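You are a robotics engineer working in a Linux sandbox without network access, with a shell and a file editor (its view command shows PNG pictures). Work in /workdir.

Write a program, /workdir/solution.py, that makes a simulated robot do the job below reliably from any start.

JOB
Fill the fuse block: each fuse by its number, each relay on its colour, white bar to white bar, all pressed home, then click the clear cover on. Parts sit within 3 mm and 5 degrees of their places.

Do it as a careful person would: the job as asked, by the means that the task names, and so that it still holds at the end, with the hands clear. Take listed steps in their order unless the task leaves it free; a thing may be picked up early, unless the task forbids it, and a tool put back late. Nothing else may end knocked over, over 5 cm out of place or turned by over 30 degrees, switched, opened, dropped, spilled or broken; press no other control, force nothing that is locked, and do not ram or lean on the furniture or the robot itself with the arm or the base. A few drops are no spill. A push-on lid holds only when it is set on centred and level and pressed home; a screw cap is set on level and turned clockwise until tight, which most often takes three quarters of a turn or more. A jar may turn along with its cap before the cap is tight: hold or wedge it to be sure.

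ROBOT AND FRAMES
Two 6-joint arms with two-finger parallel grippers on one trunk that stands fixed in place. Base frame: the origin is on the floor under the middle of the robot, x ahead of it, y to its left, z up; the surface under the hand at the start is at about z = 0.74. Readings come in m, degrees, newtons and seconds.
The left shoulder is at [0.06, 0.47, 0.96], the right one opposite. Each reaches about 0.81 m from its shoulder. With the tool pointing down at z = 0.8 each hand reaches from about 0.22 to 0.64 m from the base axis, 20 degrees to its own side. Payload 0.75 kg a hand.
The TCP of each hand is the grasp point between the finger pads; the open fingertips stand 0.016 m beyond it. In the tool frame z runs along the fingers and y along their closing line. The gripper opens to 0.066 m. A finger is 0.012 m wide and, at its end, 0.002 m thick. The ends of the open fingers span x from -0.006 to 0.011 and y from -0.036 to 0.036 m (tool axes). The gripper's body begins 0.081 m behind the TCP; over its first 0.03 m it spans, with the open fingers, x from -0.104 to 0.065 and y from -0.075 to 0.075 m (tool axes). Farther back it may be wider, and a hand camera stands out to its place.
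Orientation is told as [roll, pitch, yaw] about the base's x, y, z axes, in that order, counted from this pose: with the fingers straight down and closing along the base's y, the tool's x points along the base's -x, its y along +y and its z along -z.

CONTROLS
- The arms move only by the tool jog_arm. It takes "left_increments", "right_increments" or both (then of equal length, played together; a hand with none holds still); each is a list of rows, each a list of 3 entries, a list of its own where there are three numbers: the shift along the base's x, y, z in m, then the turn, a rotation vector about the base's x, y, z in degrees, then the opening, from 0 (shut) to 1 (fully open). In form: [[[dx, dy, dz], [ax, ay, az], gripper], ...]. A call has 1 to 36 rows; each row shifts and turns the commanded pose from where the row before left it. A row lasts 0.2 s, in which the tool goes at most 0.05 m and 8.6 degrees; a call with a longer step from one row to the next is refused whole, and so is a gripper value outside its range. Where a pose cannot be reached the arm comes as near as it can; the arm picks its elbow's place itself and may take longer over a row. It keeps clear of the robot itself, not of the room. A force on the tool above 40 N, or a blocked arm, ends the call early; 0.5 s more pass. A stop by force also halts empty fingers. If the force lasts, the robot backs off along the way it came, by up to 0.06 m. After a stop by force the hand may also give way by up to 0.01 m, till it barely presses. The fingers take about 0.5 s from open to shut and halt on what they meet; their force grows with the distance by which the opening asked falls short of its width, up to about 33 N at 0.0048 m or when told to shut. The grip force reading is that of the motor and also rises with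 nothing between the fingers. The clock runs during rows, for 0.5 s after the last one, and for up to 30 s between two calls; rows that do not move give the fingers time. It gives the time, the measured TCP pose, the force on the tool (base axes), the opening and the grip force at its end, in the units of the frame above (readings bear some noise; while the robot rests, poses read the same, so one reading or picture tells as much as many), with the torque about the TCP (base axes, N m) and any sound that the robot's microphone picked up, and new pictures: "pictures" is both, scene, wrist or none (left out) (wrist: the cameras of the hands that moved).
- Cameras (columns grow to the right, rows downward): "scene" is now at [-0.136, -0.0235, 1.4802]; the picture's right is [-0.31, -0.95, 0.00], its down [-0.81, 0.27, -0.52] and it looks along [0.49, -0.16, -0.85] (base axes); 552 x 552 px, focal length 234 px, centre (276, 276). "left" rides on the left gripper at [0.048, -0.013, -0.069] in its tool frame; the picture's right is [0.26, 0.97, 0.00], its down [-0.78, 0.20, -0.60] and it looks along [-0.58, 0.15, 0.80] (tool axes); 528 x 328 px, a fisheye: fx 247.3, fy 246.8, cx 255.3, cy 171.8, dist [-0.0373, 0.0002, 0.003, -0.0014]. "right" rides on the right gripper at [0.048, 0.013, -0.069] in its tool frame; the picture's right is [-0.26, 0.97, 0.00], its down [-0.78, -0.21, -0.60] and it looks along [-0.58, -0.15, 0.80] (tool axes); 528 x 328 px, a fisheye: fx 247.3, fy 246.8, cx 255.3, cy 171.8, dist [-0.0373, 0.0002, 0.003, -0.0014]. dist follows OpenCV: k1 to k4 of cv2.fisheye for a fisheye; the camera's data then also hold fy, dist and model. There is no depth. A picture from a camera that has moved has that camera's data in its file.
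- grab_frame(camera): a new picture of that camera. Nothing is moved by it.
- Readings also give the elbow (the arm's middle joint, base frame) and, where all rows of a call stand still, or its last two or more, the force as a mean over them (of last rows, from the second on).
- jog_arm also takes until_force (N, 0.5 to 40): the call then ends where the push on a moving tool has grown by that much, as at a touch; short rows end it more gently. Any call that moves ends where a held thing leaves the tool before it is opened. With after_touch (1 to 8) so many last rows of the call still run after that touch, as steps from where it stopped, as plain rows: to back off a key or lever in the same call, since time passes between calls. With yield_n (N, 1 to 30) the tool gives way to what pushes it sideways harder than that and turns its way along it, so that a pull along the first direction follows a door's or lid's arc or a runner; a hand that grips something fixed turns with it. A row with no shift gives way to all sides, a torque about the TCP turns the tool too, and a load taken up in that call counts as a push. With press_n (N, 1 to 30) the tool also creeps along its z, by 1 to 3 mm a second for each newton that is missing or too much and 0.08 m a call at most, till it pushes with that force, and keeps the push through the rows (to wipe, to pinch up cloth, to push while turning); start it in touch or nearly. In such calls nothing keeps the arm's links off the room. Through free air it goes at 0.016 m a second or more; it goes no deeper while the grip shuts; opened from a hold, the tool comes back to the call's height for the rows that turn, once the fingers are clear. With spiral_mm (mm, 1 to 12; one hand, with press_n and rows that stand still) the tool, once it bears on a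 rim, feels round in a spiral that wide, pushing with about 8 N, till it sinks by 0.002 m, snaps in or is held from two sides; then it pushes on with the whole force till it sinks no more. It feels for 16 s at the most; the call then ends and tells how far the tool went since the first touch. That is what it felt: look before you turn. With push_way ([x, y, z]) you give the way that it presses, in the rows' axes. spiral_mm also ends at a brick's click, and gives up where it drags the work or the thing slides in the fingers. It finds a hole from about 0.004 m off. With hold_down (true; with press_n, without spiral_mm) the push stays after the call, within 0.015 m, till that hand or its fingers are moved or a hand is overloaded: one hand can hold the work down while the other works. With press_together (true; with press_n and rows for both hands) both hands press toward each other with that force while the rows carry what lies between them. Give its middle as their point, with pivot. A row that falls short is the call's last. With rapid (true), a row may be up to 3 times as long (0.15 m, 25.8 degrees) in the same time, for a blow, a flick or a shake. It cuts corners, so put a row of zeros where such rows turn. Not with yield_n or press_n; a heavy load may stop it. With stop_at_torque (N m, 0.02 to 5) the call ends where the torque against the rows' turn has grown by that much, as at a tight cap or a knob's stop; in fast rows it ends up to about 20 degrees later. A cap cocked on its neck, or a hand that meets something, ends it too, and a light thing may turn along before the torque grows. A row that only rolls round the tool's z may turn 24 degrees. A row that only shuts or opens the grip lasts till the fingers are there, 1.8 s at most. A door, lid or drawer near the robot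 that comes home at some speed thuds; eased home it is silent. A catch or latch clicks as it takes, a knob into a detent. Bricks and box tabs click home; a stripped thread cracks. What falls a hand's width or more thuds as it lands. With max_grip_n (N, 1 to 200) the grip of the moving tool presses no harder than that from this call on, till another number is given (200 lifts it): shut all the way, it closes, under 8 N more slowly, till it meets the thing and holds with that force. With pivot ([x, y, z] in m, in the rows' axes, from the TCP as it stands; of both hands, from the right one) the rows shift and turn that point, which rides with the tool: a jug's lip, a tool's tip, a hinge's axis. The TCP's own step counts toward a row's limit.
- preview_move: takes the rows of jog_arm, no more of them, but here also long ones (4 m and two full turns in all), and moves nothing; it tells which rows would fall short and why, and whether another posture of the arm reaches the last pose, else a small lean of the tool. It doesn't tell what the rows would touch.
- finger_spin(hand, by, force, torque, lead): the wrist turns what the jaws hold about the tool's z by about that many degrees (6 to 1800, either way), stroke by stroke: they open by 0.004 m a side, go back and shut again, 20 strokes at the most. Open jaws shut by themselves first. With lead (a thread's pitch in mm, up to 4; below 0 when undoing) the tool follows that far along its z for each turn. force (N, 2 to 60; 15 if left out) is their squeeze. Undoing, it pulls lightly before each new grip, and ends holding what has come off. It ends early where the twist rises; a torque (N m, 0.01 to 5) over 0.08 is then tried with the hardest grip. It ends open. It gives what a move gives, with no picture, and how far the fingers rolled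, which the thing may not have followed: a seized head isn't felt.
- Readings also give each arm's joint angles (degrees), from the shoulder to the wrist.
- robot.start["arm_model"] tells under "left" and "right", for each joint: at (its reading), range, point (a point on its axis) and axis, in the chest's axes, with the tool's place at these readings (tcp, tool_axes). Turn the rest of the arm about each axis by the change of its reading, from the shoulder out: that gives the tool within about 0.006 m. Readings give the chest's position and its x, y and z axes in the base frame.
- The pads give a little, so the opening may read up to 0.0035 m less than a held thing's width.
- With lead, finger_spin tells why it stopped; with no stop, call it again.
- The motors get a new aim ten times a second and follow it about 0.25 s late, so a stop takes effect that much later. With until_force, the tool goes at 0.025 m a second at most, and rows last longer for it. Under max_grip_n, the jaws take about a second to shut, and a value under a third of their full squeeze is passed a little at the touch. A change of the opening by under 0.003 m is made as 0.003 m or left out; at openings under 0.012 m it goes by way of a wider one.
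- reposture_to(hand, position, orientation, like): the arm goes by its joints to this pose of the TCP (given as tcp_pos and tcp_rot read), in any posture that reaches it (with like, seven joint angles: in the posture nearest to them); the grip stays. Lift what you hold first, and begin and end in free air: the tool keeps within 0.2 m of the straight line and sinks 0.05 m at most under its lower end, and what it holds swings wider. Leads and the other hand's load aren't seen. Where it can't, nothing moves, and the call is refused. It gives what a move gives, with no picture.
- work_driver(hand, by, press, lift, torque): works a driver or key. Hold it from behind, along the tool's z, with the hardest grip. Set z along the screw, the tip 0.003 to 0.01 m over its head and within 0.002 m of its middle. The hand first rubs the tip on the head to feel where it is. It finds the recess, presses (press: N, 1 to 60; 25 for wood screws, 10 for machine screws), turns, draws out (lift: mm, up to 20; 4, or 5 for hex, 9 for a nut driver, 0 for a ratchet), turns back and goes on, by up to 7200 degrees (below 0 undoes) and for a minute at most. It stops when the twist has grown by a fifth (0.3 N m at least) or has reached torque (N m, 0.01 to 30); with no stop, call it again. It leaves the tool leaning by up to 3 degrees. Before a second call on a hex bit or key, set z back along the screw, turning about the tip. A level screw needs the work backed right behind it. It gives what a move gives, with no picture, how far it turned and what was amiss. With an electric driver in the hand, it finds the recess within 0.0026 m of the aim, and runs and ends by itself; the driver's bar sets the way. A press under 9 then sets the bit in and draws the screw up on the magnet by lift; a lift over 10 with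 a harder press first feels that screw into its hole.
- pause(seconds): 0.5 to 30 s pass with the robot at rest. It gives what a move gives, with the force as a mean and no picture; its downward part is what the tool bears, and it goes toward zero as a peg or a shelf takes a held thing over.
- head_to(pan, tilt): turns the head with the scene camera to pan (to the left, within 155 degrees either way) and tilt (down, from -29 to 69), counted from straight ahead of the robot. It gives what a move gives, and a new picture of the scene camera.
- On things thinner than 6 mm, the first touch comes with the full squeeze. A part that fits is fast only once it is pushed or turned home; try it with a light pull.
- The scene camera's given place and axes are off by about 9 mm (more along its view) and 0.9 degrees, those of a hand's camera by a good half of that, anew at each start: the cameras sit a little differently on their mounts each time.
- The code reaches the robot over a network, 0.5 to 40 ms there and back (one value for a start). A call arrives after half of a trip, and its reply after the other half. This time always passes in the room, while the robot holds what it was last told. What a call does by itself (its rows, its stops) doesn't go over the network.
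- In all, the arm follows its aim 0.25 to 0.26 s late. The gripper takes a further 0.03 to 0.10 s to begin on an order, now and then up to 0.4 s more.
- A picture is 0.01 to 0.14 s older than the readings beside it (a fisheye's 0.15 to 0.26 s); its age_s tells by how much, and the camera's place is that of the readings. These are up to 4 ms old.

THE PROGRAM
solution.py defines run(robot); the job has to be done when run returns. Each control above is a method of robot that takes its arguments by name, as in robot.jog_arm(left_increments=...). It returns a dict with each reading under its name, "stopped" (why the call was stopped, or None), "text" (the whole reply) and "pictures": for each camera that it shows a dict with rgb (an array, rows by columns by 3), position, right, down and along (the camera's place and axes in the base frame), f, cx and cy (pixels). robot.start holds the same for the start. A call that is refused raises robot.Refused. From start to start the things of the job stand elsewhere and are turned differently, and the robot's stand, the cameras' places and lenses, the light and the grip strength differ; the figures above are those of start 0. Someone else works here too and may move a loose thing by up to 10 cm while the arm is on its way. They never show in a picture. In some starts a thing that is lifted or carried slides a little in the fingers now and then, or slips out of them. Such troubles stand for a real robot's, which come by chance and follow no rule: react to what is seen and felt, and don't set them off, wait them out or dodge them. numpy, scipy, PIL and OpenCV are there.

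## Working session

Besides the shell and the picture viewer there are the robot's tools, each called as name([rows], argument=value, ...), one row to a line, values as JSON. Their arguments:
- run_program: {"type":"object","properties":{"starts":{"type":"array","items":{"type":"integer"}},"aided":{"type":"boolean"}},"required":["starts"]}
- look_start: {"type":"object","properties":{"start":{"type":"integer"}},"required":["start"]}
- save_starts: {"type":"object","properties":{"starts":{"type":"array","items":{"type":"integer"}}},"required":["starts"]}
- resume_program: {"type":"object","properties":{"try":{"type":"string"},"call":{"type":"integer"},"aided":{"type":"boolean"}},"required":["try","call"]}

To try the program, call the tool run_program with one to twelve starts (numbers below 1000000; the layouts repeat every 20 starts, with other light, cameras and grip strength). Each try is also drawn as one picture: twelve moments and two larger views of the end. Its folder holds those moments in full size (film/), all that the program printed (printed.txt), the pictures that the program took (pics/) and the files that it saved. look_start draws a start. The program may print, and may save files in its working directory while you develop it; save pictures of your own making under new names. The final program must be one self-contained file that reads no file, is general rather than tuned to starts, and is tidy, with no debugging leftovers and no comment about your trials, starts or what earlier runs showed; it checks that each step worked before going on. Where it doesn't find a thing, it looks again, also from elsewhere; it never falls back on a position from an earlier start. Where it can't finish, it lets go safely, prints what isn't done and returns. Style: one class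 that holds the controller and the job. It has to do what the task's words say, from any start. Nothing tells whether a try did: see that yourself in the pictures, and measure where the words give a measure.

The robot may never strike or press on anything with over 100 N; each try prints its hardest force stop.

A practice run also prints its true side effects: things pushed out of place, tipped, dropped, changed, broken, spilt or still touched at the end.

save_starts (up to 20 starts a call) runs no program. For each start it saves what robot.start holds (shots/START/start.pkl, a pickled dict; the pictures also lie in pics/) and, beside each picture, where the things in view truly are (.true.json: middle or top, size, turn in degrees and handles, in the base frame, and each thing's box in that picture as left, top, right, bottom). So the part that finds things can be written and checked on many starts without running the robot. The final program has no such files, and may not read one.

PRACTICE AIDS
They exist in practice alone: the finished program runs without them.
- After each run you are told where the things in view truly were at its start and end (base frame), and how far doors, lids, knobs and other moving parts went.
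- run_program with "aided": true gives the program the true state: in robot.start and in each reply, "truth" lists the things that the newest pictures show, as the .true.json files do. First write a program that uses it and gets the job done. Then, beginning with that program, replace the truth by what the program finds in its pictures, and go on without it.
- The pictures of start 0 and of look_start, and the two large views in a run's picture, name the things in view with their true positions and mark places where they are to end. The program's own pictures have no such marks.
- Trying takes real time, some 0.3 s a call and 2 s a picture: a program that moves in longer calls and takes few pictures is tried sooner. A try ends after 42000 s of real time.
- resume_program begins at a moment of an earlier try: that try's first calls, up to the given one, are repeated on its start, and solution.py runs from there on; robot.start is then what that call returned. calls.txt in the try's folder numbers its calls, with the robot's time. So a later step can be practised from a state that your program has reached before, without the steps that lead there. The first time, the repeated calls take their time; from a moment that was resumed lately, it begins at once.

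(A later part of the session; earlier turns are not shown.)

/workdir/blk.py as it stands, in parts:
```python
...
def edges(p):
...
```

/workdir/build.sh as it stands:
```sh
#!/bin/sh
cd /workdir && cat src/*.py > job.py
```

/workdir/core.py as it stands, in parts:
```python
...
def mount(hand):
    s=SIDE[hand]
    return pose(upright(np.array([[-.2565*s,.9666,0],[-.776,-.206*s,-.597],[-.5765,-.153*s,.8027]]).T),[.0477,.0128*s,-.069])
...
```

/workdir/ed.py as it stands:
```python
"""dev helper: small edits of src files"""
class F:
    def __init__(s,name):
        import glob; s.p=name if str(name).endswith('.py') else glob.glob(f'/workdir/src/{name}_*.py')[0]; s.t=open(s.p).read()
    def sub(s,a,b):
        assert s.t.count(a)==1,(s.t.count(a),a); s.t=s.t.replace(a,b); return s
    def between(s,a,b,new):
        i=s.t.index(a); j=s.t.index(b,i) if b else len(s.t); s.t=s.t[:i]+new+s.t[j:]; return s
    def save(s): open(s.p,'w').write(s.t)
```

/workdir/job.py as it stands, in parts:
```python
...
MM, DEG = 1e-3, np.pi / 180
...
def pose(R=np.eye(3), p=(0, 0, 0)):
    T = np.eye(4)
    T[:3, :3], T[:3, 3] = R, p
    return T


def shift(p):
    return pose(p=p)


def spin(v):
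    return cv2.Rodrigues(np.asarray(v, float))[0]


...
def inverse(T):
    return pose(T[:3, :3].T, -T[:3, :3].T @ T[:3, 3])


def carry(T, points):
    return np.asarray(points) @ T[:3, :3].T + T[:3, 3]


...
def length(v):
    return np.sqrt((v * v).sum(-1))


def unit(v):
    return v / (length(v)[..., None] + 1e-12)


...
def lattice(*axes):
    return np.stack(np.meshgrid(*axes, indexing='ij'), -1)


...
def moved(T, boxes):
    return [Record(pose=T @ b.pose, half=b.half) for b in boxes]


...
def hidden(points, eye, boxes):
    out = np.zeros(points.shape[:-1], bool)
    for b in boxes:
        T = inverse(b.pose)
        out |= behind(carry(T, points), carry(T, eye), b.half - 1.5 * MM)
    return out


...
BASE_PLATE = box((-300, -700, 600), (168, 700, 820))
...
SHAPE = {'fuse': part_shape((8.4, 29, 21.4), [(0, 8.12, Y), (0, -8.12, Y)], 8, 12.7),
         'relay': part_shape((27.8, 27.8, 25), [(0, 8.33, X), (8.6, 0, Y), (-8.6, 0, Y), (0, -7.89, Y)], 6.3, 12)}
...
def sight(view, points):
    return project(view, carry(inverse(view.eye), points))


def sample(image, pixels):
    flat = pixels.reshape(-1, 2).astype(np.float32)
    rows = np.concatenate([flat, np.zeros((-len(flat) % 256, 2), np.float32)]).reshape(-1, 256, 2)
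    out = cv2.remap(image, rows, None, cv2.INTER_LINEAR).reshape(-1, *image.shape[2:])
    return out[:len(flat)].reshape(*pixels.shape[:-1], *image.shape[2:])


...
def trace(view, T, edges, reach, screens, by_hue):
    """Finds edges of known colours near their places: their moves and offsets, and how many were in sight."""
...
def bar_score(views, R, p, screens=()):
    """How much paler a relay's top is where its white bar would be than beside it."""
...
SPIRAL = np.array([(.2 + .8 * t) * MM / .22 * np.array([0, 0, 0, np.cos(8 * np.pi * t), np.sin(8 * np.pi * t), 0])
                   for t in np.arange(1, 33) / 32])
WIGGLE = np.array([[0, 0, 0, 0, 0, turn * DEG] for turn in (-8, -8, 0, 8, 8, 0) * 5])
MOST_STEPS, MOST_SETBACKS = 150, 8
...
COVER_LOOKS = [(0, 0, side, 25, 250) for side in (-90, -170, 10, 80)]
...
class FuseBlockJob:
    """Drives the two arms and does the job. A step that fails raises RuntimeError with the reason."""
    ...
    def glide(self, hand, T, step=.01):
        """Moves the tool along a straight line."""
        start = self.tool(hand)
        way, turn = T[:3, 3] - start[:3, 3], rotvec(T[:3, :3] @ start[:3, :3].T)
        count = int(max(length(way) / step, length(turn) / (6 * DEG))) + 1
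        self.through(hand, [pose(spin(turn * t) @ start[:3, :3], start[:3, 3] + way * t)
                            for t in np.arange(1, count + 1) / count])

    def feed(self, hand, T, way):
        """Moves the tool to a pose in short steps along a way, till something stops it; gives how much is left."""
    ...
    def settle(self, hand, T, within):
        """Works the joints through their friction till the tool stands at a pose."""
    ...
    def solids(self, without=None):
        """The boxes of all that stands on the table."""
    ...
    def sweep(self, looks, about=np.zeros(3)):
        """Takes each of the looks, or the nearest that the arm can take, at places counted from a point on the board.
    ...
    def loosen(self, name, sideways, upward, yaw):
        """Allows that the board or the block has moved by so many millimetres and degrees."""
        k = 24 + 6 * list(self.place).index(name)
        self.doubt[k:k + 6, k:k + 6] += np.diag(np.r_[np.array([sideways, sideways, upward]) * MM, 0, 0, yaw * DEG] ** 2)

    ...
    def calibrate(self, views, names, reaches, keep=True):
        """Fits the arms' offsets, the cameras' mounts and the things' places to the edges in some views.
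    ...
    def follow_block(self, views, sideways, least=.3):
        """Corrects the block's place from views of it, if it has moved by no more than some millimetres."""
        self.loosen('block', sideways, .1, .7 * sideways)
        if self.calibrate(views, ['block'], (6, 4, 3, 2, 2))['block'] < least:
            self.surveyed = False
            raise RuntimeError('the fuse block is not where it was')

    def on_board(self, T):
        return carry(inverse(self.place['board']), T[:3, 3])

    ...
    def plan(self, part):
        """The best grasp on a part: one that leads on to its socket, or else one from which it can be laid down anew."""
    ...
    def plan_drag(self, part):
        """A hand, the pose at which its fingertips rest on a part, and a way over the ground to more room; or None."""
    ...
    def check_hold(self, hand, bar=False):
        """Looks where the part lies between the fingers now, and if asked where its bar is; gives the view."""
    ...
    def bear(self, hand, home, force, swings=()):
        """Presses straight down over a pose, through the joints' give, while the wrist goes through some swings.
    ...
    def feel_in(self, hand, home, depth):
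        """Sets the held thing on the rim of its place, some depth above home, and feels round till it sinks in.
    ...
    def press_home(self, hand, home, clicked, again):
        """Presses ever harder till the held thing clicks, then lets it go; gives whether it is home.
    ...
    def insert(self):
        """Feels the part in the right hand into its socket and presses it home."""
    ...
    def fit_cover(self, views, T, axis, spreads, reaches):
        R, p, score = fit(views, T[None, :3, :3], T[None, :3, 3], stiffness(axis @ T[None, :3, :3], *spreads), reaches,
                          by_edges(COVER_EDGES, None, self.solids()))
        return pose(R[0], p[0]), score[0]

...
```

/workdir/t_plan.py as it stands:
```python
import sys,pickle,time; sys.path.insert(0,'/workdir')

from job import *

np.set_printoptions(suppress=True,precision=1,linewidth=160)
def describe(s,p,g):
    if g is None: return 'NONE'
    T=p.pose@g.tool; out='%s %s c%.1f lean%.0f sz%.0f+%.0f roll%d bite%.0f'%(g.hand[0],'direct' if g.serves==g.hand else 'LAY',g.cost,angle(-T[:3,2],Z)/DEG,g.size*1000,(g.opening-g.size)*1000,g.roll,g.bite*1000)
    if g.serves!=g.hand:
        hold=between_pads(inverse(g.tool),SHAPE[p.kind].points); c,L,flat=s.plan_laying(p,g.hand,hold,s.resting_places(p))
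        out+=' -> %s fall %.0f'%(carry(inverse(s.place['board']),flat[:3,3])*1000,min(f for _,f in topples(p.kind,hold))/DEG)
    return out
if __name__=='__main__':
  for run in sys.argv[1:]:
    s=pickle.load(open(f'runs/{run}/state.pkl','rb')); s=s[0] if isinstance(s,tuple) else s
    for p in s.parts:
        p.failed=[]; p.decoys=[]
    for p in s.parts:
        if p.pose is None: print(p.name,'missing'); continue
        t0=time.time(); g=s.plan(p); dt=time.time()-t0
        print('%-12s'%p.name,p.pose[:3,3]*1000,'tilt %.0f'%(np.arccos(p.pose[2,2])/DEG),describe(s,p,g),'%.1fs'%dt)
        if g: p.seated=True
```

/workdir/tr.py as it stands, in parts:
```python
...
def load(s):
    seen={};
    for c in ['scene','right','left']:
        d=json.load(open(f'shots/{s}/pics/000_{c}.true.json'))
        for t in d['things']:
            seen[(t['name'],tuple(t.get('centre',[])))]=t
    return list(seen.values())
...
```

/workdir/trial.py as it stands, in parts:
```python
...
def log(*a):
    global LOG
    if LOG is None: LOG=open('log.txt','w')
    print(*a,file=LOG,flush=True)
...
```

```bash
cd /workdir && cat > e1.py <<'E'
from ed import F
f=F(4)
f.between("def bar_score(views, R, p, screens=()):","def bar_evidence",'''def bar_score(views, R, p, screens=()):
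    """How clearly a relay's top steps from pale to dark where the inner edge of its white bar would be."""
    strips, score, count = lattice(np.linspace(-9, 9, 7), np.arange(-11.25, -3, 1.5), [12.5])[:, :, 0] * MM, 0, 1
    for view in views:
        ray, points = view.eye[:3, 3] - p, strips @ R.transpose(0, 2, 1)[:, None] + p[:, None, None]
        pixels, facing = sight(view, points), np.clip(((unit(ray) * R[:, :, 2]).sum(1) - .35) * 4, 0, 1)
        seen = (sample(view.clear, pixels) * ~hidden(points, view.eye[:3, 3], screens)).mean((1, 2))
        pale, weight = np.log(sample(view.rgb, pixels).mean(-1) + 10), (.18 / length(ray)) ** 2 * facing * seen ** 4
        steps = np.minimum(pale[..., :2], pale[..., 1:3]) - np.maximum(pale[..., 3:5], pale[..., 4:])
        step = np.percentile(steps, 20, axis=1).max(1)
        score, count = score + weight * (np.clip(step / .2, -.3, 1) - .25), count + weight
    return score / count


''')
f.save()
E
python3 e1.py && ./build.sh && cat > t_sh.py <<'E'
import pickle,glob,sys,copy
import trial
from job import *
np.set_printoptions(suppress=True,precision=2,linewidth=160)
rng=np.random.default_rng(0); res=[]
for d in ('103','104','111','117'):
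    sts=sorted(glob.glob(f'runs/023_start{d}/st_*.pkl'))
    for f in sorted(glob.glob(f'runs/023_start{d}/crops/*.pkl')):
        views,part,T,axis,spreads,screens,who,tr=pickle.load(open(f,'rb'))
        if who!='check_hold' or views[0].hand!='right' or T[2,2]<.99 or T[1,3]>-.09 or T[2,3]>.86: continue
        st=[x for x in sts if x[-8:-4]<f[-8:-4]][-1]; s0=pickle.load(open(st,'rb'))
        if not s0.held['right']: continue
        r=[]
        for k in range(5):
            s=copy.deepcopy(s0); v=copy.deepcopy(views[0]); s.held['right'].hold=inverse(v.eye@inverse(s.mount['right']))@T
            if k: a=rng.uniform(0,7); s.place['block']=s.place['block']@pose(spin(Z*rng.normal()*.05),rng.uniform(.008,.06)*np.array([np.cos(a),np.sin(a),0]))
            s.loosen('block',.6,.1,.4); r.append(FuseBlockJob.calibrate(s,[v],['block'],(6,4,3,2,2))['block'])
        res.append((part.number,*r))
res=np.array(res)
for n in range(10):
    a=res[res[:,0]==n]
    if len(a): print(n,len(a),'true',np.percentile(a[:,1],[0,25,50]),'null',np.percentile(a[:,2:],[50,90,100]))
E
time python3 t_sh.py
```

```text
0 2 true [0.48 0.5  0.51] null [0.02 0.05 0.08]
1 6 true [0.57 0.61 0.64] null [0.03 0.07 0.11]
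2 8 true [0.57 0.59 0.6 ] null [0.03 0.08 0.23]
3 14 true [0.48 0.52 0.54] null [0.03 0.06 0.12]
4 8 true [0.46 0.53 0.58] null [0.03 0.06 0.13]
5 8 true [0.44 0.49 0.5 ] null [0.04 0.07 0.14]
6 2 true [0.58 0.59 0.6 ] null [0.02 0.05 0.1 ]
7 12 true [0.37 0.51 0.55] null [0.02 0.07 0.12]
8 8 true [0.34 0.47 0.52] null [0.01 0.04 0.08]
9 17 true [0.14 0.24 0.3 ] null [0.03 0.06 0.15]
real	0m10.343s
user	0m10.312s
sys	0m0.118s
```

```bash
cd /workdir && python3 - <<'E'
import pickle,glob,sys,copy
import trial,job
from job import *
ims=[]
for d,n in (('111','0879'),('111','0877'),('104','0772'),('103','0765')):
    f=f'runs/023_start{d}/crops/{n}.pkl'; sts=sorted(glob.glob(f'runs/023_start{d}/st_*.pkl'))
    views,part,T,axis,spreads,screens,who,tr=pickle.load(open(f,'rb')); s=pickle.load(open([x for x in sts if x[-8:-4]<n][-1],'rb')); v=views[0]
    screens=[BASE_PLATE]+s.solids()[2:]+moved(T,SHAPE['relay'].boxes)
    mv,off,count=trace(v,s.place['block'],s.edges['block'],2,screens,False); print(d,n,count,len(off),(abs(off)<1.2).sum())
    im=v.rgb.copy(); P=carry(s.place['block'],s.edges['block'].at); u=sight(v,P); ok=~hidden(P,v.eye[:3,3],screens)&(sample(v.clear,u)>0)
    for a in u[ok]: cv2.circle(im,(int(a[0]),int(a[1])),1,(255,0,255),-1)
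    ims.append(im)
cv2.imwrite('v/m.png',np.vstack([np.hstack(ims[:2]),np.hstack(ims[2:])])[...,::-1])
E
```

```text
111 0879 118 24 20
111 0877 125 58 56
104 0772 115 58 35
103 0765 113 34 25
```

View /workdir/v/m.png

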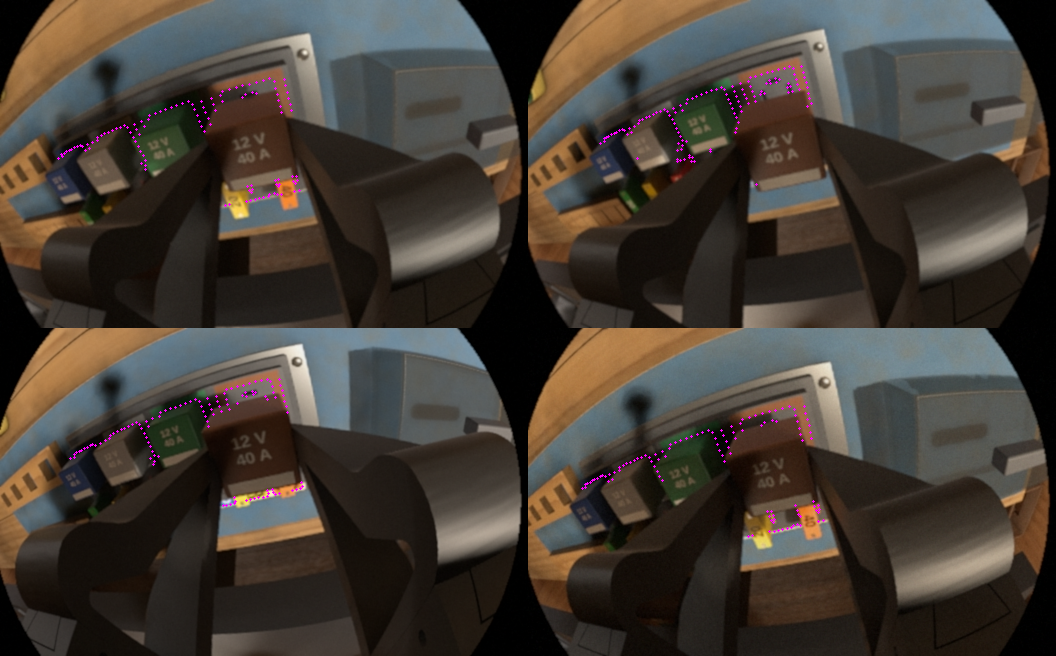

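```bash
cd /workdir && cat > e1.py <<'E'
from ed import F
f=F(6)
f.sub("""            self.surveyed = False
            self.bear(hand, start, -20, WIGGLE)""","""            self.surveyed = self.held[hand].direct = False
            self.bear(hand, start, -20, WIGGLE)""")
f.sub("for t in (0, 0, 0, 0, .2, .4, .6, .8, 1, 1.1):","for t in (0, 0, .2, .4, .6, .8, 1, 1.1):")
f.sub("def follow_block(self, views, sideways, least=.3):","def follow_block(self, views, sideways, least):")
f.sub("self.follow_block([self.check_hold(hand)], .7, .3 if held.tries == 1 else .22)","self.follow_block([self.check_hold(hand)], .7, .18)")
f.sub("self.follow_block([self.check_hold(hand)], .5, .22)","self.follow_block([self.check_hold(hand)], .5, 0)")
f.sub("self.follow_block(views, 1)","self.follow_block(views, 1, .2)")
f.between("    def feel_in(self, hand, home, depth):","    def press_home(",'''    def feel_in(self, hand, home, depth):
        """Sets the held thing on the rim of its place, some depth above home, and feels round till it sinks in.

        Gives whether it went in, and whether it has clicked already. A thing that has slid down in the fingers touches
        early and may be in although the hand is still high; only its click tells that.
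        """
        T = shift(Z * (depth + 3 * MM)) @ home
        early = self.feed(hand, T, -Z)
        if early < 1.5 * MM:
            self.settle(hand, T, .8 * MM)
            self.glide(hand, shift(Z * (depth - MM)) @ home, step=1.5 * MM)
        if early < .01:
            presses = [(6, ()), (11, ())] + [p for size in (3.5, 5, 6.5) for p in ((6, size * SPIRAL), (11, ()))]
            for force, swings in presses + [(22, ()), (32, ())]:
                height, clicked = self.bear(hand, home, force, swings)
                if clicked or height < depth - 4.5 * MM and force < 20:
                    return True, clicked
        self.glide(hand, shift(Z * (depth + .04)) @ home, step=6 * MM)
        return False, False

''')
f.sub("""        views = self.sweep({hand: COVER_LOOKS[::2]}, self.on_board(home))
        T, score = self.fit_cover(views, home, Z, (2, 3, 2, 1), (6, 5, 4, 3, 2, 2))
""","""        views = self.sweep({hand: COVER_LOOKS}, self.on_board(home))
        T, score = self.fit_cover(views, home, Z, (1.5, 1.5, .7, .7), (6, 5, 4, 3, 2, 2))
""")
f.sub("length(off[:3]) < 3.5 * MM and length(off[3:]) < 2.5 * DEG","length(off[:3]) < 4 * MM and length(off[3:]) < 3 * DEG")
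f.save()
F(5).sub("MOST_STEPS, MOST_SETBACKS = 150, 8","MOST_STEPS, MOST_SETBACKS = 150, 12").save()
E
python3 e1.py && ./build.sh && cat > solution.py <<'E'
import sys; sys.path.insert(0,'/workdir'); import trial
def run(robot): trial.go(robot)
E
cat > t_pl.py <<'E'
import pickle,sys,time,trial
from job import *
from t_plan import describe
for st,num in (('023_start101/st_0034.pkl',0),('023_start101/st_0055.pkl',0),('023_start101/st_0550.pkl',0)):
    import glob; fs=sorted(glob.glob('runs/'+st[:12]+'/st_*.pkl')); f=min(fs,key=lambda x:abs(int(x[-8:-4])-int(st[-8:-4])))
    s=pickle.load(open(f,'rb')); s.bad_places=[]; p=s.parts[num]; p.failed=[]; t=time.time()
    g=FuseBlockJob.plan(s,p); print(f,np.round(p.pose[:3,3]/MM),describe(s,p,g)); d=s.plan_drag(p); print('  drag',d and (d[0],np.round(d[1][:3,2],2),np.round(d[2]/MM)),'%.1fs'%(time.time()-t))
E
python3 t_pl.py; df -h /workdir | tail -1; du -sh runs
```

```text
runs/023_start101/st_0034.pkl [215. 170. 744.] NONE
  drag ('left', array([-0.5,  0. , -0.9]), array([43., 13., -0.])) 3.3s
runs/023_start101/st_0055.pkl [260. 171. 744.] r LAY c15.1 lean30 sz29+15 roll0 bite9 -> [-370.    -1.    -7.8] fall 0
  drag ('left', array([ 0.,  0., -1.]), array([31., 33., -0.])) 5.9s
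runs/023_start101/st_0549.pkl [242. 163. 744.] NONE
  drag ('left', array([ 0.,  0., -1.]), array([43., 13., -0.])) 3.0s
/dev/vda        252G  5.5G   76G   7% /
3.8G	runs
```

```bash
cd /workdir && python3 - <<'E'
from ed import F
F(6).sub("""        for yaw in range(0, 360, 15):
            way = self.place['board'][:3, :3] @ spin(Z * yaw * DEG) @ X * .045
""","""        for yaw, far in lattice(range(0, 360, 15), (.04, .065)).reshape(-1, 2):
            way = self.place['board'][:3, :3] @ spin(Z * yaw * DEG) @ X * far
""").sub("cost += ease - room / MM + self.strain","cost += ease - room / MM + 20 * far + self.strain").save()
E
./build.sh && python3 t_pl.py && rm -rf runs/00[1-46-9]_* runs/01*_start* 2>/dev/null; ls runs | head -50 | tr '\n' ' '
```

```text
runs/023_start101/st_0034.pkl [215. 170. 744.] NONE
  drag ('left', array([-0.5,  0. , -0.9]), array([62., 18., -0.])) 6.3s
runs/023_start101/st_0055.pkl [260. 171. 744.] r LAY c15.1 lean30 sz29+15 roll0 bite9 -> [-370.    -1.    -7.8] fall 0
  drag ('left', array([ 0.,  0., -1.]), array([28., 29., -0.])) 8.3s
runs/023_start101/st_0549.pkl [242. 163. 744.] NONE
  drag ('left', array([ 0.,  0., -1.]), array([38., 11., -0.])) 5.4s
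005_start1 005_start10 005_start5 020_start60 020_start67 021_start60 021_start67 021_start73 022_start81 022_start86 022_start92 022_start96 023_start101 023_start102 023_start103 023_start104 023_start105 023_start106 023_start108 023_start111 023_start114 023_start115 023_start117 023_start119 024_start1 025_start102 026_start102 027_start102 
```

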